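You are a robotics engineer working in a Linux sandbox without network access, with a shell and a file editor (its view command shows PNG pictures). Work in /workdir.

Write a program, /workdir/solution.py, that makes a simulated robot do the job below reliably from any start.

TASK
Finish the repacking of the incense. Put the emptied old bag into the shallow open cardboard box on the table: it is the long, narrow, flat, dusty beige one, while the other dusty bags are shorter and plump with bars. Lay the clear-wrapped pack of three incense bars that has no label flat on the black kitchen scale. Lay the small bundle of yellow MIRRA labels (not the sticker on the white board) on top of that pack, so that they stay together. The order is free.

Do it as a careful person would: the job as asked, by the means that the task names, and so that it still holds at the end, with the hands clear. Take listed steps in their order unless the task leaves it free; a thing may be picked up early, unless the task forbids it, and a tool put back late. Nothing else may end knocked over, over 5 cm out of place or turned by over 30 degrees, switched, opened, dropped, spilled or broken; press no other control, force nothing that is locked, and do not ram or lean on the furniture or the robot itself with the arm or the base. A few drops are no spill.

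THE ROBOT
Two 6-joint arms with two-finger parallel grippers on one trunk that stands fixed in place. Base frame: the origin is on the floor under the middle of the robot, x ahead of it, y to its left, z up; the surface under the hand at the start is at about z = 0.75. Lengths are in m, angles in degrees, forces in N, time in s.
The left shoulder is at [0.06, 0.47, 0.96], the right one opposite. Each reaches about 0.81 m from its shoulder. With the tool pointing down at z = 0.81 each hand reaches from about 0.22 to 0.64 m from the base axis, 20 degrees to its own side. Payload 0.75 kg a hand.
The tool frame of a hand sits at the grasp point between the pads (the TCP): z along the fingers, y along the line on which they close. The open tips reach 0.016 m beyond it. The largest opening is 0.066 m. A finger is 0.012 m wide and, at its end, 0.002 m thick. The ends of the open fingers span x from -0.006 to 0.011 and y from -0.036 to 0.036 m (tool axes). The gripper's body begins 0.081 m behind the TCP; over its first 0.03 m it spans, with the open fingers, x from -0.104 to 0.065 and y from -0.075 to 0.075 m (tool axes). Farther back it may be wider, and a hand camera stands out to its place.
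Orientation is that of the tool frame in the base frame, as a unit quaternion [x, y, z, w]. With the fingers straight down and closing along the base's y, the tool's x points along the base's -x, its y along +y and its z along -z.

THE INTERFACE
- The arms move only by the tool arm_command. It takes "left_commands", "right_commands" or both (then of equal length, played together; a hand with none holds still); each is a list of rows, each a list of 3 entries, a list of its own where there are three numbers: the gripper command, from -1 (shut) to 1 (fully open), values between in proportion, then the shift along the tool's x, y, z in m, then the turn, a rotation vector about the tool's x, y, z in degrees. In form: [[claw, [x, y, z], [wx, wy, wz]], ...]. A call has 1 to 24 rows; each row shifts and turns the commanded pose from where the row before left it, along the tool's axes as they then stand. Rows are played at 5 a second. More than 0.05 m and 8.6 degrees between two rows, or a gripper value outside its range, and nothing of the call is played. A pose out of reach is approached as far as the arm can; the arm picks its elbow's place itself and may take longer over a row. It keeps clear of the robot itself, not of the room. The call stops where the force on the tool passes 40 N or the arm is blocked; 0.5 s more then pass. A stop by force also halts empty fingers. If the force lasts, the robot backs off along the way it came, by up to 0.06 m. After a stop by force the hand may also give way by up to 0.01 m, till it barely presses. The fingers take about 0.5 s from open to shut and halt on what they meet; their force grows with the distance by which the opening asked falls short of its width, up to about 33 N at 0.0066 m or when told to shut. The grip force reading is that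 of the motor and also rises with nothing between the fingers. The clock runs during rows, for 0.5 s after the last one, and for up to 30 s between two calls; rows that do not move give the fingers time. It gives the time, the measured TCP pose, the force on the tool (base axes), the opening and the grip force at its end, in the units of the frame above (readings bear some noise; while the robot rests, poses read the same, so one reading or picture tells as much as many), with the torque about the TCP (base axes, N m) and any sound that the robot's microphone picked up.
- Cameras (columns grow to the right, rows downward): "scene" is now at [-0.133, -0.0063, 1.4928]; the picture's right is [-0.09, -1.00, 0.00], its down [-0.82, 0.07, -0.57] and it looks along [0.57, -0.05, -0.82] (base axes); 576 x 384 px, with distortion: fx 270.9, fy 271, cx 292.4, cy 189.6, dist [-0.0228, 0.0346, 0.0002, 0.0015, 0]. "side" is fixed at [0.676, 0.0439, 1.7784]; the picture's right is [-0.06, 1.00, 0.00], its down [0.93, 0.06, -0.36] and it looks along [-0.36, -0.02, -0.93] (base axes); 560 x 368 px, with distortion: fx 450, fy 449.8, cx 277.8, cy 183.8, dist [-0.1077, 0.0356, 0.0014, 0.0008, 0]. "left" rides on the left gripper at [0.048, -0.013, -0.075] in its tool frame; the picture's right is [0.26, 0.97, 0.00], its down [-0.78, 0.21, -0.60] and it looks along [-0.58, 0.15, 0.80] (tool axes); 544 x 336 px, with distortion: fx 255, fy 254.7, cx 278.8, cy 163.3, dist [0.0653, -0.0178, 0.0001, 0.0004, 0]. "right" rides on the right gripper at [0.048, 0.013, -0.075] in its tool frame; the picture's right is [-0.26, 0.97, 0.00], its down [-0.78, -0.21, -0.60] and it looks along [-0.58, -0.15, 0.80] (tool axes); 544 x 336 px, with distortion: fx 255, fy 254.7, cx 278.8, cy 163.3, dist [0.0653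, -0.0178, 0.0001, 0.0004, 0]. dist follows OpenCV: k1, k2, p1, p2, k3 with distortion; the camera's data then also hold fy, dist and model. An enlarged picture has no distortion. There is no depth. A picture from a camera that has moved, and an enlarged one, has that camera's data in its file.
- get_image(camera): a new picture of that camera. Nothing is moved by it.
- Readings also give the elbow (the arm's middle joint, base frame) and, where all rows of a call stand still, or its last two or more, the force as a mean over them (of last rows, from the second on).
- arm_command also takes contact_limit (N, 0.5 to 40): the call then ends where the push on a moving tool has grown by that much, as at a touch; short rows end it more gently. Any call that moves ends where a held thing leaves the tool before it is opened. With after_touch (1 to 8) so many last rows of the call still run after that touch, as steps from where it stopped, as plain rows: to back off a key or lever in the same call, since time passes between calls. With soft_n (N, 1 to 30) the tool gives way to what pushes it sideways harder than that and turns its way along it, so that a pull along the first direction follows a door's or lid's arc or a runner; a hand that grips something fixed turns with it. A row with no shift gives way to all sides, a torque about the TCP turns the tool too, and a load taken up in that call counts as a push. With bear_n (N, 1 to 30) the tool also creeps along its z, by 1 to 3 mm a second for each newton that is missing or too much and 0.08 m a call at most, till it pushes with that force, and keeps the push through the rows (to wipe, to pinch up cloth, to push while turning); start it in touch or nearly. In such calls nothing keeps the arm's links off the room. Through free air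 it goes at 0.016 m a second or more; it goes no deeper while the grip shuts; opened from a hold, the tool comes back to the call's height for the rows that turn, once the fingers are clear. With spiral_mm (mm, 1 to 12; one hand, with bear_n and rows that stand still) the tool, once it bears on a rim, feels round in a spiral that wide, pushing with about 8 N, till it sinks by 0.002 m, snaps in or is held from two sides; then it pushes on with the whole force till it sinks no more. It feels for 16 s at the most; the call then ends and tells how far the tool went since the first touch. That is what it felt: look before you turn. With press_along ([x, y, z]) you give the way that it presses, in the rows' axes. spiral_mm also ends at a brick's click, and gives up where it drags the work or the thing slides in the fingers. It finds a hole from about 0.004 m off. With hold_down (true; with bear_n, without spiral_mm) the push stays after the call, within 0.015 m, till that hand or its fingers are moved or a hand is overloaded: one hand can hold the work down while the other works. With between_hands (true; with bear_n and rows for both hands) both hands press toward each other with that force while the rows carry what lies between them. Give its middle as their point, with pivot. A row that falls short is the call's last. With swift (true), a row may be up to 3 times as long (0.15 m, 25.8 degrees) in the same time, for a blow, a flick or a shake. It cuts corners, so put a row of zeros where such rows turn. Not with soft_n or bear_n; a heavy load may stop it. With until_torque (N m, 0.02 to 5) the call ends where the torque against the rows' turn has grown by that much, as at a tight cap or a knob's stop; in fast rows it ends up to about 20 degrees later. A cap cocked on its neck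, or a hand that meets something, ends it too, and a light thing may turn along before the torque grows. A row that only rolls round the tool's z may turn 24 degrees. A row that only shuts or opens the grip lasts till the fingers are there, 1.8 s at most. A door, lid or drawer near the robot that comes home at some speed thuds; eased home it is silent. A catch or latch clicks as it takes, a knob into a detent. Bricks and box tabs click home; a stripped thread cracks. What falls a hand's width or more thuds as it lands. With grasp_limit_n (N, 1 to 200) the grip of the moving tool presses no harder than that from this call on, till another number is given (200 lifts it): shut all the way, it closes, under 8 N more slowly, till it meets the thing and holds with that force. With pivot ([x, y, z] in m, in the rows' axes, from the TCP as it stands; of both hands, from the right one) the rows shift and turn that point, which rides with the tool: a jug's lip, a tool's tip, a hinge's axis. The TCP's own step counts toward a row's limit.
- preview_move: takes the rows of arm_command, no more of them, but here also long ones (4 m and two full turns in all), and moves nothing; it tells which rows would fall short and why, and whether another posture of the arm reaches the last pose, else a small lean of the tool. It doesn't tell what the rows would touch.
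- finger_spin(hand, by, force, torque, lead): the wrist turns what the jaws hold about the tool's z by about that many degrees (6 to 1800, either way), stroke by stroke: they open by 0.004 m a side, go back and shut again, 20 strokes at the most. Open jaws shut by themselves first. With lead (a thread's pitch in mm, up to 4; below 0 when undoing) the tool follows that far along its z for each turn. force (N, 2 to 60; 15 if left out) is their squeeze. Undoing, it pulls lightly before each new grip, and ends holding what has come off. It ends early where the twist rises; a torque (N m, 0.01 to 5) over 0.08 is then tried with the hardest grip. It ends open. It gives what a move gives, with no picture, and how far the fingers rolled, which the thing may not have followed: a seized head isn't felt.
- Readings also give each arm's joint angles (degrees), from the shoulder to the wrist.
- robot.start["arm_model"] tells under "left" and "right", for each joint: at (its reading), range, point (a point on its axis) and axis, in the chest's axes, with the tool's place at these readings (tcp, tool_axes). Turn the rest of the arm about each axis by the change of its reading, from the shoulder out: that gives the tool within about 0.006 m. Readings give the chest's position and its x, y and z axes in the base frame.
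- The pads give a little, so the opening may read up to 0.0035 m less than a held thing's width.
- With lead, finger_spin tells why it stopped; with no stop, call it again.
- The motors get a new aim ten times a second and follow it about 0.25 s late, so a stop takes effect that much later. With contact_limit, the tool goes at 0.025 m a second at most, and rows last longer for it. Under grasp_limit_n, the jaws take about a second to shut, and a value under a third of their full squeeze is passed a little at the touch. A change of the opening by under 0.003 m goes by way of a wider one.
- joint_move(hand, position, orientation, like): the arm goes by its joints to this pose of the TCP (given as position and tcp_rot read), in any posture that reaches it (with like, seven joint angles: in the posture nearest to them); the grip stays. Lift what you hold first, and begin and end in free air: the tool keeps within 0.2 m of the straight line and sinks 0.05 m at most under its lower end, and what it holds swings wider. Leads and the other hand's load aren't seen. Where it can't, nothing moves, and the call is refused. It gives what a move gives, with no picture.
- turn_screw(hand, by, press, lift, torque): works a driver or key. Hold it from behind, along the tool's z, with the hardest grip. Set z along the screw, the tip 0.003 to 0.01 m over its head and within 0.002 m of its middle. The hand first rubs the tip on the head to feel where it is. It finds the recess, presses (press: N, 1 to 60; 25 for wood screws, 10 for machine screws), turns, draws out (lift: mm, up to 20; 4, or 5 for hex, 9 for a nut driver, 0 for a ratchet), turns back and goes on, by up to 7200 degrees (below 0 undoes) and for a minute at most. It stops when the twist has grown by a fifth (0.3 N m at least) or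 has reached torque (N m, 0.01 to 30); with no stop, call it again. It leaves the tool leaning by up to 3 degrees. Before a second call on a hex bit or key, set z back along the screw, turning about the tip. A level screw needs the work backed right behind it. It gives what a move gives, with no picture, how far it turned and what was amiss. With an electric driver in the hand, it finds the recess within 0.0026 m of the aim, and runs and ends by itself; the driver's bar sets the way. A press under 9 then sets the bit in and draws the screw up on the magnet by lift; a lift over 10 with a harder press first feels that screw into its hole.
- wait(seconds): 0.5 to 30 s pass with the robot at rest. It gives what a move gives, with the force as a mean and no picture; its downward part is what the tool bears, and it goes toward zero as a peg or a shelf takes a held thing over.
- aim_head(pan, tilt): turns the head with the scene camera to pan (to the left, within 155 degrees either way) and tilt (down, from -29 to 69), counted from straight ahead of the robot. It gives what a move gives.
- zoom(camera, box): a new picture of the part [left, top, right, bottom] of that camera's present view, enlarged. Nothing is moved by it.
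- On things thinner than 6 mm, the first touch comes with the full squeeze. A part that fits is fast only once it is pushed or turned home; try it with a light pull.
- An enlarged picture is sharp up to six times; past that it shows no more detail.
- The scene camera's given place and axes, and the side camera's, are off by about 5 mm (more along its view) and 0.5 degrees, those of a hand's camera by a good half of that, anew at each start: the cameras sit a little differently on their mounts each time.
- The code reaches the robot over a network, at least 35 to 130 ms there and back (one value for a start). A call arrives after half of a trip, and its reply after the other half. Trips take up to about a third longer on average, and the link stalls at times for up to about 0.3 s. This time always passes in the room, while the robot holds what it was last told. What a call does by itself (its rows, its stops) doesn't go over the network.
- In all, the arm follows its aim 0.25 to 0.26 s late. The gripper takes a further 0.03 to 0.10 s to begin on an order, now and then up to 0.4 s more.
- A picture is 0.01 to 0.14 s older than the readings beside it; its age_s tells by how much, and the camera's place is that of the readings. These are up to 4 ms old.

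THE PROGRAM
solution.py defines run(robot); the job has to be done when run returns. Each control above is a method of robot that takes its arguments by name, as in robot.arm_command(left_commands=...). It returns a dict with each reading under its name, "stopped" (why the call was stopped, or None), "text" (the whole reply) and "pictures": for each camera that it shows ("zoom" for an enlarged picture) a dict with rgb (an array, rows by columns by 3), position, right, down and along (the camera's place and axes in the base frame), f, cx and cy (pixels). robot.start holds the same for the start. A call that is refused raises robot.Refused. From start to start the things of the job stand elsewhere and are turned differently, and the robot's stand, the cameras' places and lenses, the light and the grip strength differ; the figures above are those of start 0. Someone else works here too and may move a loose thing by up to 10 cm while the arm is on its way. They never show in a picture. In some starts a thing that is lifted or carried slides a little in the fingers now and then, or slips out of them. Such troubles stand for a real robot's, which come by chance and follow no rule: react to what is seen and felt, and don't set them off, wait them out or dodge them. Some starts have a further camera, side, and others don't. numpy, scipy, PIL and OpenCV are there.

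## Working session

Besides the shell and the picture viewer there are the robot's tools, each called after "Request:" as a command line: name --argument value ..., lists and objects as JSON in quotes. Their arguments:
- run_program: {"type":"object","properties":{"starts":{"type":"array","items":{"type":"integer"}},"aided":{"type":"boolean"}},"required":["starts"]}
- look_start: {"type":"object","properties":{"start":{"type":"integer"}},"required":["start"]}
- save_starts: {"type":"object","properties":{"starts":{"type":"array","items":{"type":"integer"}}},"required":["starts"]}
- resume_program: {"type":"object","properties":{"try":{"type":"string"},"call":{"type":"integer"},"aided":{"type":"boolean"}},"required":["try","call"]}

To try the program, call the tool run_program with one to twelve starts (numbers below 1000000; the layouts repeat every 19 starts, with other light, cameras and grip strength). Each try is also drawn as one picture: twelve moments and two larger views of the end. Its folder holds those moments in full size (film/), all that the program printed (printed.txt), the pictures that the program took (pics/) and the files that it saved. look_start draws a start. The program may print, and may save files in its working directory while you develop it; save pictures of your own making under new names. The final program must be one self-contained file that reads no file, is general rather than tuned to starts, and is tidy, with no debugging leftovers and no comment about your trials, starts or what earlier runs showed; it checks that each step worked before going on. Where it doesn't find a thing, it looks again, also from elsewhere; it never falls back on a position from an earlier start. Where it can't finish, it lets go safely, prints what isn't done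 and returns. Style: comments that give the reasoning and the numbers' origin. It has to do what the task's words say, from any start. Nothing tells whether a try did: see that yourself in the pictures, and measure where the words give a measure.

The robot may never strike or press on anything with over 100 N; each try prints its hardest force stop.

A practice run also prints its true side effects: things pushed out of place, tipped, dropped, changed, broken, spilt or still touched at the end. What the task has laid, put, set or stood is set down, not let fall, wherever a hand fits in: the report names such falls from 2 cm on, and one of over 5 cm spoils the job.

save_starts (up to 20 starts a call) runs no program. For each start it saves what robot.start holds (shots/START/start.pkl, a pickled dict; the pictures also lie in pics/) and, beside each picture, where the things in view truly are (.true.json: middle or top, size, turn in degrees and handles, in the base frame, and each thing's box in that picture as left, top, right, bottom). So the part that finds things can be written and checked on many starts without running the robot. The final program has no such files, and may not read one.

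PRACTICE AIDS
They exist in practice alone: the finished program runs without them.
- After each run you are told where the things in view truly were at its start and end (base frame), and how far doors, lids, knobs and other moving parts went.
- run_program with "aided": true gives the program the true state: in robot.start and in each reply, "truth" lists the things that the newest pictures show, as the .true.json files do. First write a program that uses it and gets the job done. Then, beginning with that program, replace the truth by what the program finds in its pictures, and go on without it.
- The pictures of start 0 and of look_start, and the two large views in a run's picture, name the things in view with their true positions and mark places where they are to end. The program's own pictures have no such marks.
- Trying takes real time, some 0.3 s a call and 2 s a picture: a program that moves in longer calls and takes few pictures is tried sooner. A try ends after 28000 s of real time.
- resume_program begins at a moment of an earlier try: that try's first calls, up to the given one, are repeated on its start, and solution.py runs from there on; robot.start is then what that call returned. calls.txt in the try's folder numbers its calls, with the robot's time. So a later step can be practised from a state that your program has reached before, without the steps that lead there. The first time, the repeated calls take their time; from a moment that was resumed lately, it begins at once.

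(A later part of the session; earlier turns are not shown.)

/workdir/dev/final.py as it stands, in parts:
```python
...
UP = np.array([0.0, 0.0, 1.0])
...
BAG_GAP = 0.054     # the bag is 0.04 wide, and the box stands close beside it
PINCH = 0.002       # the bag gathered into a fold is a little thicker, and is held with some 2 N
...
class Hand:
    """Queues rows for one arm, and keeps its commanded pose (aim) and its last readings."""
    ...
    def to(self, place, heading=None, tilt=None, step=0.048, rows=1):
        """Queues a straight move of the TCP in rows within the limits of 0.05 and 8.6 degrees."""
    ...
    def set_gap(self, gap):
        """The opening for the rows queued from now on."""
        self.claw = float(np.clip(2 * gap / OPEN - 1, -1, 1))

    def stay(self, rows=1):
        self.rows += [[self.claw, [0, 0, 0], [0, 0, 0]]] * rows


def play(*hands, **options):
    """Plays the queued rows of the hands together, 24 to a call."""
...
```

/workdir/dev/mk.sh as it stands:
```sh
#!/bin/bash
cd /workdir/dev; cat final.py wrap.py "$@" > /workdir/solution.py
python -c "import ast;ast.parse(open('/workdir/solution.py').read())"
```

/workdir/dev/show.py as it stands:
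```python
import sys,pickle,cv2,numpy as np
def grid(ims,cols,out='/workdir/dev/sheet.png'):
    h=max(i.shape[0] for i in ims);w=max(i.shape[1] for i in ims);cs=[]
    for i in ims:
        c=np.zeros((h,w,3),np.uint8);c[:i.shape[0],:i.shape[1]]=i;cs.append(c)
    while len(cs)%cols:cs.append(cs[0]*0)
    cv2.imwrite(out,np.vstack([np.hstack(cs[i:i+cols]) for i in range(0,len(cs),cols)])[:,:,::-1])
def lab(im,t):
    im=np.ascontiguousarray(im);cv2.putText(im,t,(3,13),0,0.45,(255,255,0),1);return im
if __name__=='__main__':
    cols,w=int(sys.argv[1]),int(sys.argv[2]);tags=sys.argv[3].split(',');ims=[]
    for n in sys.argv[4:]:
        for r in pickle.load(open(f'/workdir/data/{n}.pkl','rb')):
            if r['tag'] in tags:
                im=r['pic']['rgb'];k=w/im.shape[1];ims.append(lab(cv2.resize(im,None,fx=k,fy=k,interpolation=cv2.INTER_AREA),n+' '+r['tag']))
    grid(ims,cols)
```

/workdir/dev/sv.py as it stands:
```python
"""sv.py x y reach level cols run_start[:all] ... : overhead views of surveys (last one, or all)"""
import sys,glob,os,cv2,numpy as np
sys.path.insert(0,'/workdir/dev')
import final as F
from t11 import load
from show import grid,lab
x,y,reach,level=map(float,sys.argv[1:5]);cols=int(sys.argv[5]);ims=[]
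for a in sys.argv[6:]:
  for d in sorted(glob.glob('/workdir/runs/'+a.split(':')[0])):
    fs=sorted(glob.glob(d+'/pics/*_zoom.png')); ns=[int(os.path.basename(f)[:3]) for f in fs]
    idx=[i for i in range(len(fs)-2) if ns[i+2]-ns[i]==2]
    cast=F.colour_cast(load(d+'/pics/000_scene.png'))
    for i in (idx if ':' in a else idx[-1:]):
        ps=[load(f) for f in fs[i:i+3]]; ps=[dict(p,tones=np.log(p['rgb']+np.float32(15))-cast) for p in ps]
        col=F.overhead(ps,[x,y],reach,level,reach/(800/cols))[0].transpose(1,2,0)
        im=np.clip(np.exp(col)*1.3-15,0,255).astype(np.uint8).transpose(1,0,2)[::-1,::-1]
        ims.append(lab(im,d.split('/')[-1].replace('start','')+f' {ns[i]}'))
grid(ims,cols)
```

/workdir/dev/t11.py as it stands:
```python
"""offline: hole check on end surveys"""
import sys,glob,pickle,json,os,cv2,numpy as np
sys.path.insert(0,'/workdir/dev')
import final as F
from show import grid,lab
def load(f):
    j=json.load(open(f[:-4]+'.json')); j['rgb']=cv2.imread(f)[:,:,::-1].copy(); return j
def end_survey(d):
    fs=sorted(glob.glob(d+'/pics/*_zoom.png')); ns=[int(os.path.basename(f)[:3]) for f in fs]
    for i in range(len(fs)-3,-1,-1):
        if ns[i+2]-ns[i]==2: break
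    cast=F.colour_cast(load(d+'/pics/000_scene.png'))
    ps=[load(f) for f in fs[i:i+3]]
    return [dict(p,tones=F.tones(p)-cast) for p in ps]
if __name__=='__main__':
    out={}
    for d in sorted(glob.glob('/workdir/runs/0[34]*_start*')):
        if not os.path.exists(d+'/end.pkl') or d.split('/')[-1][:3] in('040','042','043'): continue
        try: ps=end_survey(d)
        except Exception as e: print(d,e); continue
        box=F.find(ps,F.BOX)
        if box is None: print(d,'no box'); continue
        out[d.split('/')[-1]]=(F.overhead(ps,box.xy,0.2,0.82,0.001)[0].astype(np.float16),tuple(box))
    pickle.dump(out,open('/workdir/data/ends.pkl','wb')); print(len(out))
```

View /workdir/dev/sheet.png

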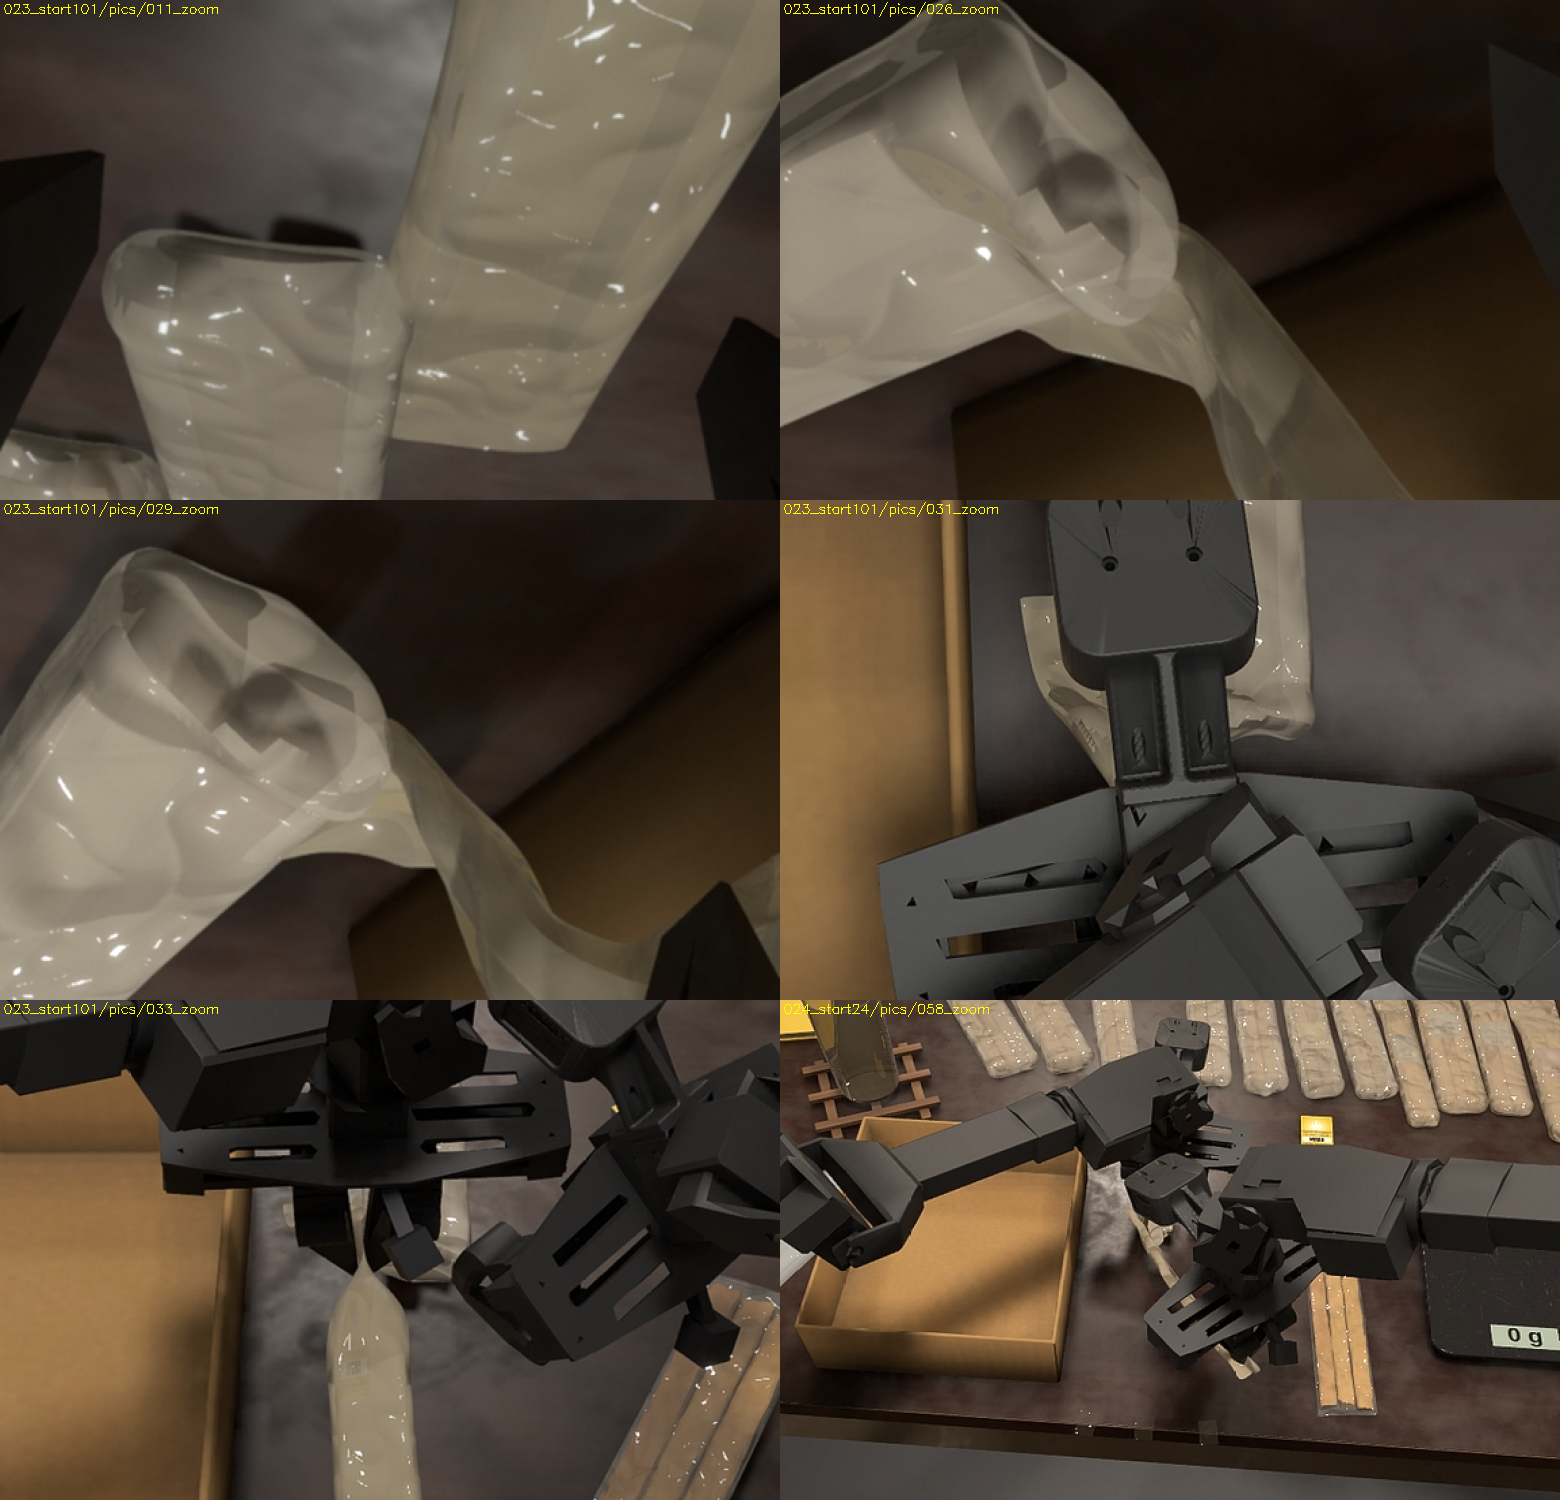

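```bash
cd /workdir; grep -l "swift" runs/*/solution.py dev/*.py | tr '\n' ' '; echo; grep -l '"swift"\|swift' runs/*/calls.txt | tr '\n' ' '; echo; for f in e4.py e5.py e6.py e7.py; do echo "=== $f"; cut -c1-150 dev/$f | grep -v '^\s*$' | head -60; done
```

```text
runs/007_start10/solution.py runs/007_start11/solution.py runs/007_start12/solution.py runs/007_start13/solution.py runs/007_start14/solution.py runs/007_start15/solution.py runs/007_start16/solution.py runs/007_start5/solution.py runs/007_start6/solution.py runs/007_start7/solution.py runs/007_start8/solution.py runs/007_start9/solution.py runs/010_start43/solution.py runs/010_start47/solution.py runs/010_start51/solution.py runs/010_start55/solution.py runs/010_start56/solution.py runs/010_start62/solution.py runs/010_start70/solution.py runs/010_start75/solution.py dev/e4.py dev/e6.py 

=== e4.py
def run(robot):
    L=Arm(robot,'left');Rr=Arm(robot,'right')
    both(robot,L,Rr,[0.30,0.45,1.08],rot(0),[0.30,-0.45,1.08],rot(0),9)
    sc,tr=survey(robot);sd=robot.start['pictures']['side']
    lab=T(tr,'bundle of mirra labels')['centre']
    V={(0.626,-0.117):'side',(0.561,-0.073):'fwd',(0.545,-0.071):'jerk',(0.46,0.035):'pinch2',(0.622,-0.085):'pinch2',(0.544,-0.059):'drag2',(0.457,-0
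       (0.617,0.122):'spread',(0.59,-0.117):'jerkup',(0.584,-0.116):'spread',(0.638,-0.105):'drag2',(0.63,-0.118):'jerkside'}[tuple(lab[:2])]
    print(V)
    c=np.array(T(tr,'empty dusty bag')['centre']);c[2]=0.75
    hook=c+[0.116,0.009,0]
    def look(tag,h='left'):
        print(tag)
        r=zoom_at(robot,'scene',sc,hook-[0.05,0,0],3);rep(r,['empty dusty bag','dusty pino bag'])
        r=zoom_at(robot,'side',sd,hook,2.5);rep(r,['dusty pino bag','open order box']);robot.get_image(camera=h)
    def rad(h,p):
        d=np.array(p)-SH[h];return np.degrees(np.arctan2(d[1],d[0]))
    if V in('side','fwd','jerk','jerkup','jerkside'):
        g=c+([-0.10,-0.011,0] if V=='jerk' else [0.06,0.0,0]);hd=0
        a=need_tilt('left',g,hd);R=rot(hd,a);print(V,a)
        L.grip=0.48
        tcp=tcp_for(g,R)
        L.go(tcp+[0,-0.005,0.11],R,step=0.05,turn=8)
        land(L,tcp);robot.get_image(camera='left')
        L.cp;L.go(L.cp+[0,0,0.008],n=1)
        L.jaw(-1,2);look('shut')
        L.go(L.cp+[0,0,0.03],n=1)
        if V=='side':
            L.go(L.cp+[0,0.022,0.0],n=2);look('side')
            L.go(L.cp+[0,0.0,0.05],n=2);L.go(L.cp+[0,0.05,0.02],n=3);look('up')
        if V=='fwd':
            L.go(L.cp+[0.03,0.01,0.0],rot(hd,a+8),n=3);look('fwd')
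            L.go(L.cp+[0,0.05,0.0],n=3);look('side')
        if V=='jerk':
            L.go(L.cp+[0.03,0,0.0],n=2);look('slack')
            L.go(L.cp+[-0.15,0,0.0],n=1,swift=True);look('jerk')
        if V=='jerkup':
            L.go(L.cp+[0,0.02,0.145],n=1,swift=True);look('jerk')
        if V=='jerkside':
            L.go(L.cp+[-0.145,-0.01,0.02],n=1,swift=True);look('jerk')
    elif V=='spread':
        g=hook+[0.018,0.006,0];hd=0
        a=need_tilt('left',g+[0,-0.03,0],hd,0.592);R=rot(hd,a);print(V,a)
        R=Ro.from_rotvec([-5,0,0],degrees=True).as_matrix()@R
        L.grip=-1
        tcp=tcp_for(g,R)
        L.go(tcp+[0,0,0.11],R,step=0.05,turn=8)
        land(L,tcp,0.012);look('pin')
        for k in range(2):
            rows=[]
            for i in range(3):
                L.grip+=0.3;rows+=L.rows(L.cp-R[:,1]*0.3*0.033/2,R,n=1)
            L.send(rows,'spread');look('spread')
        L.go(L.cp+[0,0,0.11],n=3)
        L.go([0.35,0.40,1.0],rot(-10,10),step=0.05);look('end')
    else:
        gl=c+([0.135,-0.028,0.013] if V!='push2' else [0.08,-0.036,0.0]);gr=c+[-0.115,-0.009,0]
        hl=rad('left',gl);hr=rad('right',gr)
        al=need_tilt('left',gl+([0.045,0,0] if V=='push2' else 0),hl,0.592);ar=need_tilt('right',gr,hr);print(hl,al,hr,ar)
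        Rl=rot(hl,al);RR=rot(hr,ar);pl=tcp_for(gl,Rl);pr=tcp_for(gr,RR)
        L.grip=-1;Rr.grip=0.2 if V=='pinch2' else -1
=== e5.py
def rad(h,p):
    d=np.array(p)-SH[h];return np.degrees(np.arctan2(d[1],d[0]))
def pinch(A,p,g=-1,**kw):
    rows=A.rows(p+[0,0,0.012],A.cR,step=0.05)+A.rows(p-[0,0,0.013],A.cR,n=2)+A.rows(A.cp,A.cR,n=1)+A.rows(p+[0,0,0.004],A.cR,n=1)
    A.send(rows,'land');print('   nominal z',p[2].round(4),'got',A.p[2])
    A.jaw(g,1,**kw)
def run(robot):
    L=Arm(robot,'left');Rr=Arm(robot,'right')
    sc=robot.start['pictures']['scene'];sd=robot.start['pictures']['side'];tr=robot.start
    lab=T(tr,'bundle of mirra labels')['centre']
    V={(0.626,-0.117):'Ax',(0.561,-0.073):'Aup',(0.545,-0.071):'P1',(0.622,-0.085):'P2',(0.544,-0.059):'P3',(0.457,-0.076):'S8',
       (0.59,-0.117):'S4',(0.626,-0.227):'S14',(0.619,-0.182):'Afwd'}[tuple(lab[:2])]
    print(V)
    c=np.array(T(tr,'empty dusty bag')['centre']);c[2]=0.75
    hook=c+[0.10,-0.01,0]
    def look(tag,h='left'):
        print(tag)
        r=zoom_at(robot,'scene',sc,hook-[0.05,0,0],3);rep(r,['empty dusty bag','dusty pino bag'])
        r=zoom_at(robot,'side',sd,hook,2.5);rep(r,['dusty pino bag','open order box']);robot.get_image(camera=h)
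    gr=c+[-0.128,-0.012,0];hr=40
    ar=need_tilt('right',gr,hr,0.59);RR=rot(hr,ar);pr=tcp_for(gr,RR);print('right',ar)
    L.grip=-1;Rr.grip=0.75
    both(robot,L,Rr,[0.50,0.27,0.97],rot(-30,20),pr+[0,0,0.06],RR,9)
    pinch(Rr,pr);look('pinched','right')
    if V[0]=='A':
        Rr.go(Rr.cp+[0,0,0.035],n=1)
        Rr.go(Rr.cp+[-0.14,-0.01,0],n=4)
        r=zoom_at(robot,'side',sd,hook-[0.05,0,0],2.5);rep(r);t=T(r,'dusty pino bag')
        cs=np.array(t['corners']);o=np.argsort(cs[:,0]);ne=cs[o[:2]].mean(0);fe=cs[o[2:]].mean(0);d=(fe-ne)/np.linalg.norm(fe-ne)
        gl=ne+0.085*d;gl[2]=0.75;hl=np.degrees(np.arctan2(d[1],d[0]))-15
        al=need_tilt('left',gl,hl,0.594);Rl=rot(hl,al);pl=tcp_for(gl,Rl);print('left',gl,hl,al)
        L.grip=1;L.go(pl+[0,0,0.08],Rl,step=0.05,turn=8);pinch(L,pl);look('held')
        D={'Ax':[[-0.02,0,0]]*4,'Aup':[[0.03,0.03,0.07],[-0.01,0.02,0.03],[-0.01,0.02,0.03],[-0.01,0.02,0.03]],'Afwd':[[0.04,0.01,0.0],[0.04,0.01,0.0]
    else:
        D=[[-0.025,0,0]]*5
        if V[0]=='S':
            gl=c+[0.072,0.005,0];hl=-20;L.grip=0.6
        else:
            gl=c+{'P1':[0.135,-0.028,0.013],'P2':[0.088,-0.028,0],'P3':[0.112,-0.036,0.0]}[V];hl=rad('left',gl);L.grip=0.2 if V=='P3' else -1
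        al=need_tilt('left',gl,hl,0.592);Rl=rot(hl,al);pl=tcp_for(gl,Rl);print('left',gl,hl,al)
        L.go(pl+[0,0,0.09],Rl,step=0.05,turn=8)
        if V=='P1':land(L,pl,0.022)
        elif V=='P2':land(L,pl,0.012)
        elif V=='P3':pinch(L,pl)
        else:pinch(L,pl,int(V[1:])/33-1)
        look('held')
        Rr.go(Rr.cp+[0,0,0.03],n=1)
    for d in D:
        Rr.go(Rr.cp+d,step=0.015,tag='pull');L.take(Rr.r);print('    L',L.p,L.F,L.gap);look('pull')
=== e6.py
def run(robot):
    L=Arm(robot,'left');Rr=Arm(robot,'right')
    sc=robot.start['pictures']['scene'];sd=robot.start['pictures']['side'];tr=robot.start
    key=round(robot.start['left_position'][1],4)
    VS={0.068:(0.014,'y'),0.061:(0.014,'up'),0.0572:(0.03,'twist'),0.1078:(0.05,'y'),0.0641:(0.05,'twist'),0.0776:(0.05,'up'),0.1126:(0.08,'twist'),0.
    s,V=VS[min(VS,key=lambda k:abs(k-key))];print(s,V)
    c=np.array(T(tr,'empty dusty bag')['centre']);c[2]=0.75
    def pino(P):
        for cam,pic,k in(('side',sd,4),('scene',sc,6),('side',sd,2.5),('scene',sc,3)):
            r=zoom_at(robot,cam,pic,P,k);t=T(r,'dusty pino bag')
            if t:break
        rep(r,['empty dusty bag','dusty pino bag']);b=T(r,'empty dusty bag')
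        cs=np.array(t['corners']);o=np.argsort(np.linalg.norm(cs-b['centre'],axis=1));ne=cs[o[:2]].mean(0);fe=cs[o[2:]].mean(0);ne[2]=fe[2]=0.75
        return ne,(fe-ne)/np.linalg.norm(fe-ne),b
    def look(tag,P):
        print(tag)
        r=zoom_at(robot,'scene',sc,P,4);rep(r,['empty dusty bag','dusty pino bag']);robot.get_image(camera='left');robot.get_image(camera='right')
    g=c+[-0.05,-0.004,0];R=rot(0,0);p=tcp_for(g,R);L.grip=0.5;Rr.grip=1
    both(robot,L,Rr,p+[0,-0.003,0.10],R,[0.45,-0.25,0.97],rot(30,25),7)
    pinch(L,p)
    L.send(L.rows(L.cp+[0,-0.015,0.03],R,n=1)+L.rows(L.cp+[-0.135,-0.02,0],R,n=4)+L.rows(L.cp+[0,0,-0.025],R,n=1),'drag')
    L.jaw(0.4);L.send(L.rows(L.cp+[0,0,0.15],R,n=3)+L.rows(np.array([0.38,0.25,0.96]),R,step=0.05))
    ne,d,b=pino([0.57,0.02,0.75])
    gr=ne+0.11*d;hr=ang(d)+18;ar=need_tilt('right',gr,hr,0.594);RR=rot(hr,ar);pr=tcp_for(gr,RR);print('right',gr,hr,ar)
    Rr.go(pr+[0,0,0.07],RR,step=0.05,turn=8);pinch(Rr,pr,0.0)
    Rr.jaw(-0.3)
    rows=Rr.rows(Rr.cp+[0,0,0.025],RR,n=1);p0=Rr.cp.copy();tot=-88-ang(d)
    for i in range(1,13):
        Q=Rz(tot*i/12);rows+=Rr.rows(ne+np.array([0.02,-0.04,0])*i/12+Q@(p0-ne),Q@RR,n=1)
    rows+=Rr.rows(Rr.cp+[0,0,-0.025],Rr.cR,n=1);Rr.send(rows,'swing')
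    Rr.jaw(1);Rr.go(Rr.cp+[0,0,0.09],n=2)
    ne,d,b=pino([0.49,-0.1,0.75])
    gr=ne+0.155*d;hr=ang(-d);RR=rot(hr,25);pr=tcp_for(gr,RR);print('right',gr,hr)
    cs=np.array(b['corners']);o=np.argsort(-cs[:,0]);fe=cs[o[:2]].mean(0);fe[2]=0.75;e=cs[o[0]]-cs[o[1]];e=np.array([e[1],-e[0],0]);e*=np.sign(e[0])/n
    gl=fe-s*e;hl=ang(e);al=need_tilt('left',gl,hl,0.594);Rl=rot(hl,al);pl=tcp_for(gl,Rl);print('left',gl,hl,al)
    L.grip=0.7 if s!=0.05 else 0.1
    both(robot,L,Rr,pl+[0,0,0.10],Rl,pr+[0,0,0.07],RR,20)
    pinch(Rr,pr);pinch(L,pl);look('held',ne)
    L.go(L.cp+[0,0.0,0.03],n=1)
    D={'y':[0,1,0],'up':[0,0.4,0.9],'twist':[0,0.8,0.6],'jerk':[0,0.8,0.6]}[V];D=np.array(D)
    def pull(x,**k):
        L.go(L.cp+D*x,tag='pull',**k);Rr.take(L.r);print('    R',Rr.p,Rr.F,Rr.gap)
    pull(0.03,step=0.015);look('pull',ne)
    pull(0.025,step=0.015);look('pull',ne)
    if V=='twist':
        R0=L.cR.copy()
        for a in(45,-45):
            L.go(L.cp,Rz(a)@R0,turn=8.4,tag='tw');look('tw',ne)
    if V=='jerk':
        pull(-0.05,n=1);pull(0.09,n=1,swift=True);look('pull',ne)
    else:
        pull(0.025,step=0.015);look('pull',ne)
        pull(0.025,step=0.015);look('pull',ne)
=== e7.py
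def ht(R):
    y=R[:,1];h=np.degrees(np.arctan2(-y[0],y[1]));d=np.array([np.cos(np.radians(h)),np.sin(np.radians(h)),0])
    return h,np.degrees(np.arctan2(R[:,2]@d,-R[2,2]))
def glide(A,p,h,a):
    h0,a0=ht(A.cR);p0=A.cp.copy();p=np.array(p,float)
    n=int(max(1,np.ceil(np.linalg.norm(p-p0)/0.045),np.ceil(np.hypot(h-h0,a-a0)/7.5)));rows=[]
    for i in range(1,n+1):rows+=A.rows(p0+(p-p0)*i/n,rot(h0+(h-h0)*i/n,a0+(a-a0)*i/n),turn=8.5,step=0.049)
    r=A.send(rows,'glide')
    if r['stopped']:print(r['text']);raise SystemExit
def run(robot):
    L=Arm(robot,'left');Rr=Arm(robot,'right')
    sc=robot.get_image(camera='scene')['pictures']['scene']
    def look(tag,P):
        print(tag)
        r=zoom_at(robot,'scene',sc,P,5);rep(r,['empty dusty bag','dusty pino bag']);robot.get_image(camera='left');robot.get_image(camera='right')
    ne=np.array([0.457,-0.043,0.75]);d=np.array([0.087,-0.163,0]);d/=np.linalg.norm(d)
    gr=ne+0.16*d;hr=ang(-d);RR=rot(hr,40);pr=tcp_for(gr,RR)
    glide(Rr,pr+[0,0,0.12],25,0);glide(Rr,pr+[0,0,0.07],hr,40)
    pinch(Rr,pr)
    r=zoom_at(robot,'scene',sc,ne,5);rep(r);b=T(r,'empty dusty bag')
    cs=np.array(b['corners']);o=np.argsort(-cs[:,0]);fe=cs[o[:2]].mean(0);fe[2]=0.75;e=cs[o[0]]-cs[o[1]];e=np.array([e[1],-e[0],0]);e*=np.sign(e[0])/n
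    gl=fe-0.016*e+0.006*np.array([-e[1],e[0],0]);hl=ang(e);al=max(35,need_tilt('left',gl,hl,0.59));Rl=rot(hl,al);pl=tcp_for(gl,Rl);print('left',gl,hl,
    L.grip=0.35
    glide(L,pl+[-0.02,0.03,0.08],hl,al);look('hover',ne)
    pinch(L,pl);look('held',ne)
    L.go(L.cp+[0,0.0,0.03],n=1)
    for k in range(6):
        L.go(L.cp+np.array([0,0.7,0.7])*0.025,step=0.015,tag='pull');Rr.take(L.r);print('    R',Rr.p,Rr.F,Rr.gap);look('pull',ne)
```

```bash
cd /workdir/dev; cat gs.py; python gs.py 049; cat > x9.py <<'E'

def run(robot):
    L = Hand(robot, 'left')
    for k in range(4):
        L.set_gap(BAG_GAP); L.stay(3); play(L)
        for gap in (0.006, PINCH):
            L.set_gap(gap); L.stay(3); play(L)
        for d in (0.03, -0.03):
            L.to(L.aim + d * UP, step=0.012); play(L)
E
./mk.sh x9.py
```

```text
import glob,re,sys
for d in sorted(glob.glob(f'/workdir/runs/{sys.argv[1]}_start*')):
    rows=[l for l in open(d+'/log.txt') if l.startswith('l t=') and 'gap=' in l]
    print(d.split('start')[1],' '.join(('!' if 'force on' in l else '?' if 'stopped' in l else '')+'%.0f/%.0f'%(1e4*float(re.search(r'gap=(-?[\d.]+)',l).group(1)),float(re.search(r'G=(-?[\d.]+)',l).group(1))) for l in rows if float(re.search(r'gap=(-?[\d.]+)',l).group(1))<0.01))
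110 58/0 18/2 18/2 18/2 18/2 18/2 18/2 18/2 20/2
111 57/0 21/1 21/2 21/2 21/2 21/1 21/1 20/1 18/1
120 51/0 19/2 19/2 19/2 19/2 19/2 19/2 19/2 19/2
126 56/0 19/2 19/2 19/2 19/2 19/2 19/2 19/2 19/2
131 55/0 17/1 17/1 17/1 17/1 17/1 17/1 17/0 20/1
205 18/12 21/2 21/2 21/2 21/1 21/2 21/2 21/2 21/2
```

Request:
run_program --starts '[110,131]' --aided true

```text
start 110: the program ran to its end; ended at 30 s after 20 calls; force stops 0; side effects: none; picture: runs/051_start110/film.png
truly, at the start (base frame, m): empty dusty bag middle [0.554, 0.117, 0.756]; order box top [0.456, 0.272, 0.756], turned -92.0 degrees; unlabelled incense pack middle [0.454, -0.057, 0.756], turned -38.0 degrees; kitchen scale pan top [0.518, -0.25, 0.768], turned -90.0 degrees; bundle of mirra labels middle [0.638, -0.105, 0.755], turned -2.0 degrees; open order box middle [0.456, 0.272, 0.787], turned -92.0 degrees; kitchen scale tare button middle [0.414, -0.305, 0.769], slid to -0.0 (shut 0.0, open 0.002); label slip middle [0.529, 0.115, 0.751], its own corners [[0.505, 0.124, 0.751], [0.506, 0.103, 0.751], [0.554, 0.107, 0.751], [0.552, 0.128, 0.751]], 100% lying open; kitchen scale middle [0.5, -0.25, 0.759], turned -90.0 degrees; packing tape roll middle [0.437, -0.421, 0.774], turned -90.0 degrees; sealed bundle of cellophane bags middle [0.454, 0.471, 0.752], its own corners [[0.344, 0.568, 0.753], [0.311, 0.506, 0.753], [0.564, 0.375, 0.752], [0.597, 0.437, 0.753]], 100% lying open; new cellophane bag middle [0.449, 0.477, 0.755]; crumpled empty bag middle [0.509, 0.532, 0.757]; pino incense bar middle [0.74, 0.105, 0.756], turned -82.0 degrees
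truly, at the end (base frame, m): empty dusty bag middle [0.554, 0.117, 0.756]; order box top [0.456, 0.272, 0.756], turned -92.0 degrees; unlabelled incense pack middle [0.454, -0.057, 0.756], turned -38.0 degrees; kitchen scale pan top [0.518, -0.25, 0.768], turned -90.0 degrees; bundle of mirra labels middle [0.638, -0.105, 0.755], turned -2.0 degrees; open order box middle [0.456, 0.272, 0.787], turned -92.0 degrees; kitchen scale tare button middle [0.414, -0.305, 0.769], slid to -0.0 (shut 0.0, open 0.002); label slip middle [0.529, 0.115, 0.751], its own corners [[0.505, 0.124, 0.751], [0.506, 0.103, 0.751], [0.554, 0.107, 0.751], [0.552, 0.128, 0.751]], 100% lying open; kitchen scale middle [0.5, -0.25, 0.759], turned -90.0 degrees; packing tape roll middle [0.437, -0.421, 0.774], turned -90.0 degrees; sealed bundle of cellophane bags middle [0.454, 0.471, 0.752], its own corners [[0.344, 0.568, 0.753], [0.311, 0.506, 0.753], [0.564, 0.375, 0.752], [0.597, 0.437, 0.753]], 100% lying open; new cellophane bag middle [0.449, 0.477, 0.755]
truly, parts that move: kitchen scale tare button slides from 0 (shut) to 2 (open) mm: -0 at the start, -0 to -0 on the way, -0 at the end

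start 131: the program ran to its end; ended at 29 s after 20 calls; force stops 0; side effects: none; picture: runs/051_start131/film.png
truly, at the start (base frame, m): empty dusty bag middle [0.504, 0.067, 0.756]; order box top [0.418, 0.226, 0.756], turned -89.0 degrees; unlabelled incense pack middle [0.373, -0.108, 0.756], turned 0.0 degrees; kitchen scale pan top [0.468, -0.3, 0.768], turned -90.0 degrees; bundle of mirra labels middle [0.626, -0.227, 0.755], turned -9.0 degrees; open order box middle [0.418, 0.226, 0.787], turned -89.0 degrees; label slip middle [0.479, 0.065, 0.751], its own corners [[0.455, 0.074, 0.751], [0.456, 0.053, 0.751], [0.504, 0.057, 0.751], [0.502, 0.078, 0.751]], 100% lying open; kitchen scale tare button middle [0.364, -0.355, 0.769], slid to -0.0 (shut 0.0, open 0.002); kitchen scale middle [0.45, -0.3, 0.759], turned -90.0 degrees; packing tape roll middle [0.387, -0.471, 0.774], turned -90.0 degrees; sealed bundle of cellophane bags middle [0.404, 0.421, 0.752], its own corners [[0.294, 0.518, 0.753], [0.261, 0.456, 0.753], [0.514, 0.325, 0.752], [0.547, 0.387, 0.753]], 100% lying open; new cellophane bag middle [0.399, 0.427, 0.755]; pino incense bar middle [0.69, 0.055, 0.756], turned -82.0 degrees; pino incense bar middle [0.695, 0.04, 0.756], turned -82.0 degrees; dusty pino bag middle [0.705, 0.049, 0.757]
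truly, at the end (base frame, m): empty dusty bag middle [0.504, 0.067, 0.756]; order box top [0.418, 0.226, 0.756], turned -89.0 degrees; unlabelled incense pack middle [0.373, -0.108, 0.756], turned 0.0 degrees; kitchen scale pan top [0.468, -0.3, 0.768], turned -90.0 degrees; bundle of mirra labels middle [0.626, -0.227, 0.755], turned -9.0 degrees; open order box middle [0.418, 0.226, 0.787], turned -89.0 degrees; label slip middle [0.479, 0.065, 0.751], its own corners [[0.455, 0.074, 0.751], [0.456, 0.053, 0.751], [0.504, 0.057, 0.751], [0.502, 0.078, 0.751]], 100% lying open; kitchen scale tare button middle [0.364, -0.355, 0.769], slid to -0.0 (shut 0.0, open 0.002); kitchen scale middle [0.45, -0.3, 0.759], turned -90.0 degrees; packing tape roll middle [0.387, -0.471, 0.774], turned -90.0 degrees; sealed bundle of cellophane bags middle [0.404, 0.421, 0.752], its own corners [[0.294, 0.518, 0.753], [0.261, 0.456, 0.753], [0.514, 0.325, 0.752], [0.547, 0.387, 0.753]], 100% lying open; new cellophane bag middle [0.399, 0.427, 0.755]; pino incense bar middle [0.69, 0.055, 0.756], turned -82.0 degrees; pino incense bar middle [0.695, 0.04, 0.756], turned -82.0 degrees; dusty pino bag middle [0.705, 0.049, 0.757]
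truly, parts that move: kitchen scale tare button slides from 0 (shut) to 2 (open) mm: -0 at the start, -0 to -0 on the way, -0 at the end
```

```bash
cd /workdir/dev; cp final.py ../solution.py; for d in ../runs/051_* ../runs/049_start131 ../runs/049_start111; do grep -o 'gap=0.00[0-9]* G=[-0-9.]*' $d/log.txt | tr '\n' ' '; echo; done; python sv.py 0.52 0.12 0.30 0.757 4 '050_start300:all' '050_start301:all'
```

```text
gap=0.0064 G=0.0 gap=0.0014 G=0.1 gap=0.0014 G=0.0 gap=0.0014 G=0.1 gap=0.0066 G=0.1 gap=0.0014 G=0.1 gap=0.0014 G=0.0 gap=0.0014 G=0.0 gap=0.0062 G=0.0 gap=0.0022 G=0.0 gap=0.0022 G=0.0 gap=0.0022 G=0.0 gap=0.0051 G=0.0 gap=0.0021 G=0.0 gap=0.0021 G=0.0 gap=0.0021 G=0.1 
gap=0.0061 G=0.0 gap=0.0018 G=0.0 gap=0.0018 G=0.1 gap=0.0018 G=0.0 gap=0.0056 G=0.0 gap=0.0025 G=0.1 gap=0.0025 G=0.0 gap=0.0025 G=0.0 gap=0.0061 G=0.2 gap=0.0019 G=0.0 gap=0.0019 G=0.1 gap=0.0019 G=0.0 gap=0.0062 G=0.0 gap=0.0015 G=0.2 gap=0.0015 G=0.2 gap=0.0015 G=0.0 
gap=0.0055 G=0.0 gap=0.0017 G=0.7 gap=0.0017 G=1.3 gap=0.0017 G=1.4 gap=0.0017 G=0.9 gap=0.0017 G=1.1 gap=0.0017 G=0.9 gap=0.0017 G=0.2 gap=0.002 G=0.9 
gap=0.0057 G=0.0 gap=0.0021 G=1.1 gap=0.0021 G=1.6 gap=0.0021 G=2.1 gap=0.0021 G=1.5 gap=0.0021 G=1.4 gap=0.0021 G=1.3 gap=0.002 G=1.2 gap=0.0018 G=1.1 
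```

View /workdir/dev/sheet.png

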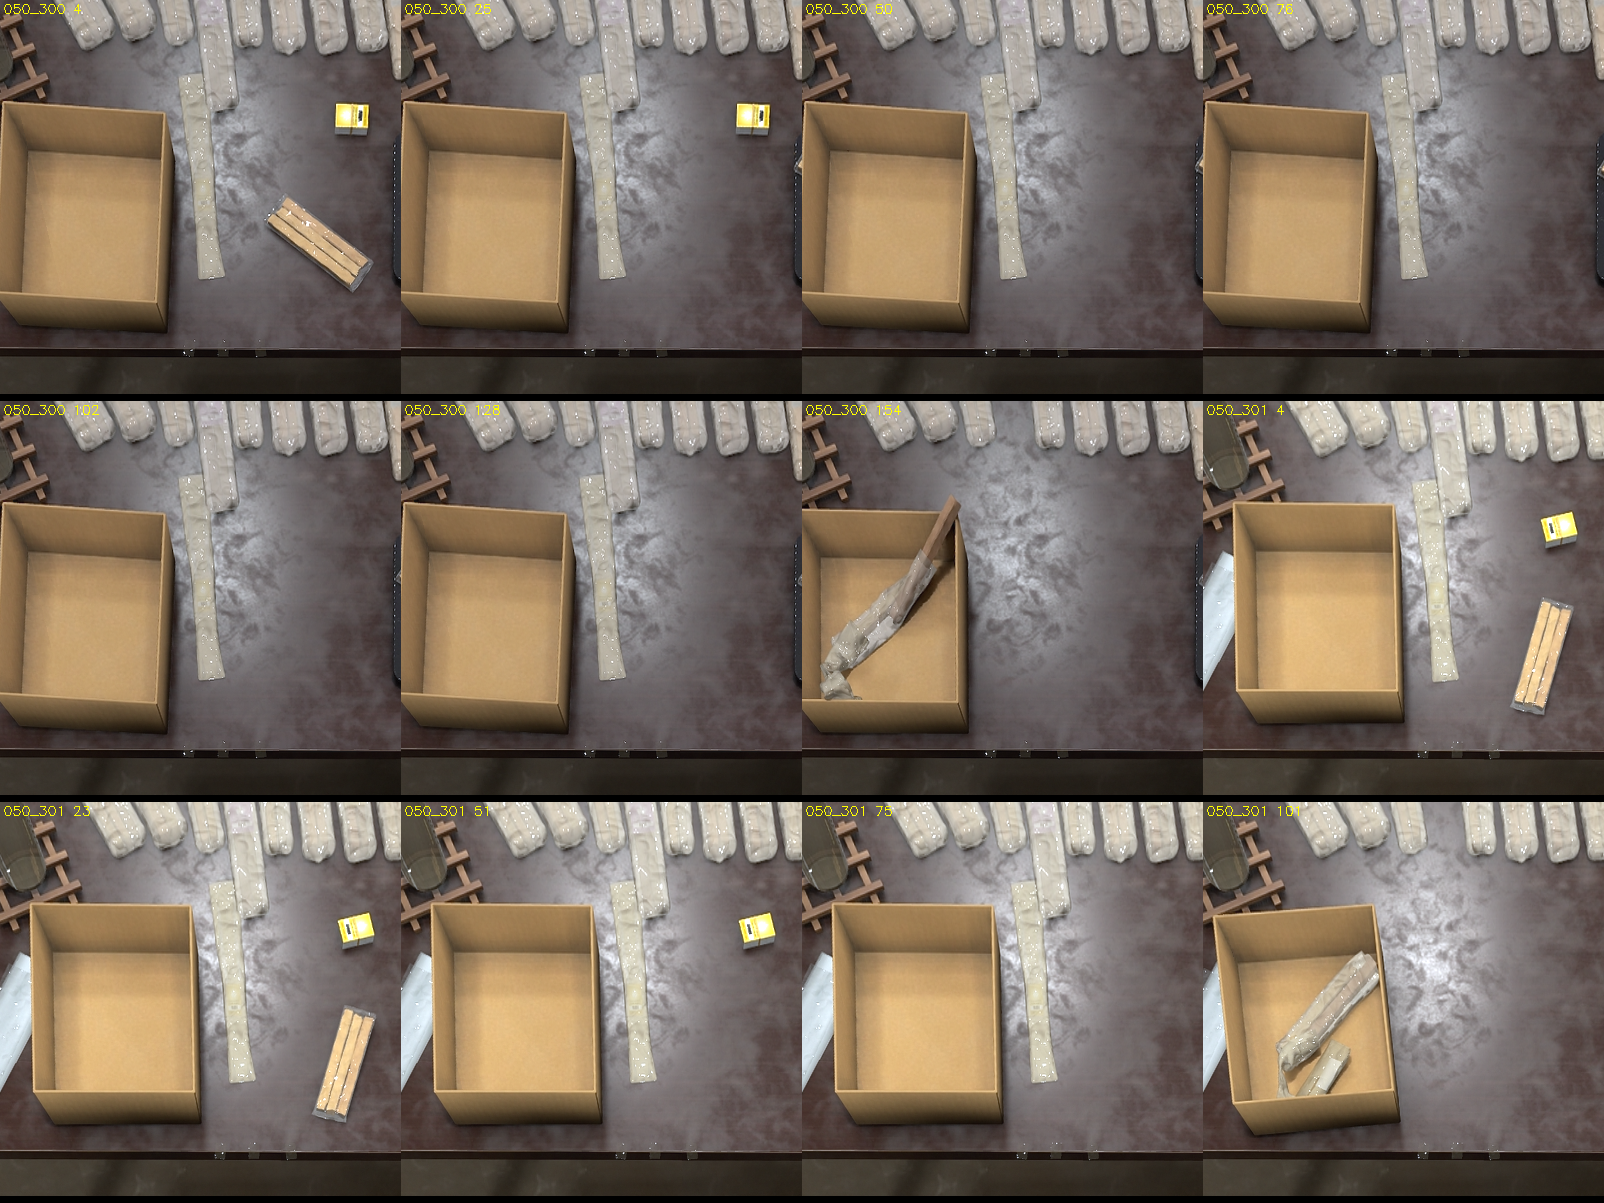

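```bash
cd /workdir/runs/050_start300; sed -n 50,75p calls.txt | cut -c1-250; ls pics | grep left | tr '\n' ' '; cat pics/0*_left.json | head -c 600
```

```text
50 56.2 s arm_command
51 56.2 s get_image
52 57.6 s arm_command
53 58.4 s arm_command
54 59.2 s arm_command
55 61.3 s arm_command
56 63.0 s arm_command
57 64.0 s arm_command
58 67.6 s arm_command
59 68.5 s arm_command
60 69.3 s arm_command
61 70.1 s arm_command
62 71.8 s arm_command
63 74.4 s arm_command
64 74.5 s zoom
65 74.5 s zoom
66 74.6 s zoom
67 78.1 s arm_command
68 78.2 s get_image
69 81.6 s arm_command
70 81.7 s get_image
71 82.7 s arm_command
72 82.7 s get_image
73 84.1 s arm_command
74 84.9 s arm_command
75 85.7 s arm_command
000_left.json 000_left.png 133_left.json 133_left.png 135_left.json 135_left.png {"position": [0.3262, 0.1765, 1.0812], "right": [-0.2543, 0.9671, 0.0102], "down": [0.7808, 0.199, 0.5922], "along": [0.5707, 0.1586, -0.8057], "f": 255.0, "cx": 278.8, "cy": 163.3, "fy": 254.7, "dist": [0.0653, -0.0178, 0.0001, 0.0004, 0], "model": "radial", "age_s": 0.034}
```

```bash
cd /workdir/runs; for d in 049_*; do echo $d; grep -A3 'borne' $d/log.txt | cut -c1-110; done; cat 0{38,39,40}_*/log.txt 2>/dev/null | grep RES | head -60
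```

```text
049_start110
   borne at -2.2
l t=14.8 p=[0.5896 0.1235 0.7731] err=[ 0.7 -3.4  8.6] h=9 a=19 F=[4.8, -3.9, 5.0] gap=0.0537 G=0.0 
l t=15.7 p=[0.5886 0.1246 0.7683] err=[-0.3 -2.3  5.4] h=9 a=19 F=[-11.9, 7.4, 5.9] gap=0.0537 G=0.0 
l t=17.9 p=[0.587  0.1265 0.7667] err=[-1.9 -0.4 -7.6] h=9 a=19 F=[17.1, -14.8, -1.6] gap=0.0058 G=0.3 
049_start111
   borne at 1.9
l t=14.2 p=[0.5922 0.0608 0.7761] err=[ 0.1 -4.3  6.9] h=-13 a=29 F=[4.1, -4.5, 3.8] gap=0.0539 G=0.2 
l t=16.6 p=[0.5891 0.0638 0.7734] err=[-3.  -1.3 -8.7] h=-13 a=29 F=[2.4, -3.6, -1.7] gap=0.0057 G=0.0 
l t=18.0 p=[0.5893 0.0645 0.7731] err=[-2.8 -0.6 -9. ] h=-13 a=29 F=[-14.3, 12.9, -0.7] gap=0.0021 G=1.1 
049_start120
   borne at 0.2
l t=13.8 p=[0.537  0.0633 0.7704] err=[-1.4 -1.4  3.3] h=8 a=21 F=[-17.6, 17.8, 4.4] gap=0.054 G=0.1 
l t=16.0 p=[0.5365 0.0651 0.7699] err=[-1.9  0.4 -6.5] h=8 a=21 F=[-11.7, 12.5, -0.9] gap=0.0051 G=0.2 
l t=17.4 p=[0.5368 0.0648 0.7694] err=[-1.6  0.1 -7. ] h=8 a=21 F=[12.8, -13.6, -2.2] gap=0.0019 G=1.9 
049_start126
   borne at 0.4
l t=12.8 p=[0.6066 0.2155 0.7711] err=[ 0.9 -3.2  4.8] h=7 a=12 F=[1.5, -0.6, 5.2] gap=0.054 G=0.0 
l t=14.6 p=[0.6041 0.217  0.7697] err=[-1.6 -1.7 -7.4] h=7 a=12 F=[11.1, -5.7, -1.0] gap=0.0056 G=0.0 
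l t=15.9 p=[0.6036 0.2175 0.7697] err=[-2.1 -1.2 -7.4] h=7 a=12 F=[7.2, -3.4, -0.4] gap=0.0019 G=2.0 
049_start131
   borne at -0.3
l t=13.2 p=[0.5556 0.0677 0.7742] err=[ 0.4 -2.8  7.5] h=8 a=22 F=[1.6, -1.7, 3.8] gap=0.0541 G=0.1 
l t=15.2 p=[0.5538 0.0709 0.775 ] err=[-1.4  0.4 -5.2] h=8 a=22 F=[-16.2, 16.4, 0.1] gap=0.0055 G=0.0 
l t=16.6 p=[0.5534 0.0706 0.7734] err=[-1.8  0.1 -6.8] h=8 a=22 F=[17.0, -16.9, -2.2] gap=0.0017 G=0.7 
049_start205
   borne at -3.2
l t=14.5 p=[0.6034 0.127  0.7701] err=[ 0.5 -2.3  6.2] h=10 a=25 F=[-12.5, 9.1, 4.9] gap=0.0542 G=0.0 
l t=16.8 p=[0.602  0.1292 0.7688] err=[-0.9 -0.1 -7.3] h=10 a=25 F=[0.6, -2.2, -1.1] gap=0.0018 G=11.8 
l t=18.0 p=[0.602  0.1293 0.7689] err=[-0.9  0.  -7.2] h=10 a=25 F=[1.7, -1.0, -2.2] gap=0.0021 G=1.7 
RES 110 i=0 h=0.003 sq=4 tilt=23 at=0.4 gap=0.0017 rose=34 gap=0.0017
RES 110 i=1 h=0.0 sq=10 tilt=23 at=0.2 gap=0.0016 rose=33 gap=0.0016
RES 110 i=2 h=0.003 sq=10 tilt=23 at=2.0 gap=0.0016 rose=39 gap=0.0016
RES 111 i=0 h=0.003 sq=4 tilt=32 at=2.0 gap=0.0019 rose=31 gap=0.0019
RES 111 i=1 h=0.0 sq=10 tilt=32 at=-0.1 gap=0.002 rose=34 gap=0.002
RES 111 i=2 h=0.003 sq=10 tilt=32 at=0.8 gap=0.0017 rose=38 gap=0.0017
RES 129 i=0 h=0.0 sq=10 tilt=22 at=0.1 gap=0.0016 rose=30 gap=0.0016
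RES 129 i=1 h=0.003 sq=10 tilt=22 at=0.8 gap=0.002 rose=35 gap=0.002
RES 129 i=2 h=0.003 sq=4 tilt=22 at=1.7 gap=0.0018 rose=39 gap=0.0018
RES 130 i=0 h=0.0 sq=10 tilt=31 at=0.6 gap=0.0016 rose=28 gap=0.0016
RES 130 i=1 h=0.003 sq=10 tilt=31 at=0.5 gap=0.0019 rose=33 gap=0.0019
RES 130 i=2 h=0.003 sq=4 tilt=31 at=0.4 gap=0.002 rose=38 gap=0.002
RES 148 i=0 h=0.003 sq=10 tilt=22 at=0.3 gap=0.0016 rose=34 gap=0.0016
RES 148 i=1 h=0.003 sq=4 tilt=22 at=1.2 gap=0.002 rose=36 gap=0.002
RES 148 i=2 h=0.0 sq=10 tilt=22 at=-0.1 gap=0.0017 rose=37 gap=0.0017
RES 149 i=0 h=0.003 sq=10 tilt=34 at=1.0 gap=0.0018 rose=31 gap=0.0018
RES 149 i=1 h=0.003 sq=4 tilt=34 at=0.0 gap=0.0015 rose=39 gap=0.0015
RES 149 i=2 h=0.0 sq=10 tilt=34 at=0.3 gap=0.0017 rose=37 gap=0.0017
```

```bash
cd /workdir/dev; python sv.py 0.515 -0.25 0.11 0.78 6 '050_start300:all'; cp sheet.png s1.png; python - <<'E'
import cv2,glob
from show import grid,lab
ims=[lab(cv2.resize(cv2.imread(f)[...,::-1],(400,247)),f[-13:]) for f in sorted(glob.glob('/workdir/runs/050_start300/pics/*_right.png'))[1:]]
grid(ims,4,'/workdir/dev/s2.png')
a=cv2.imread('s1.png');b=cv2.imread('s2.png');w=min(a.shape[1],b.shape[1])
import numpy as np
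cv2.imwrite('sheet.png',np.vstack([a[:,:w],b[:,:w]]))
E
```

```text
(no output)
```

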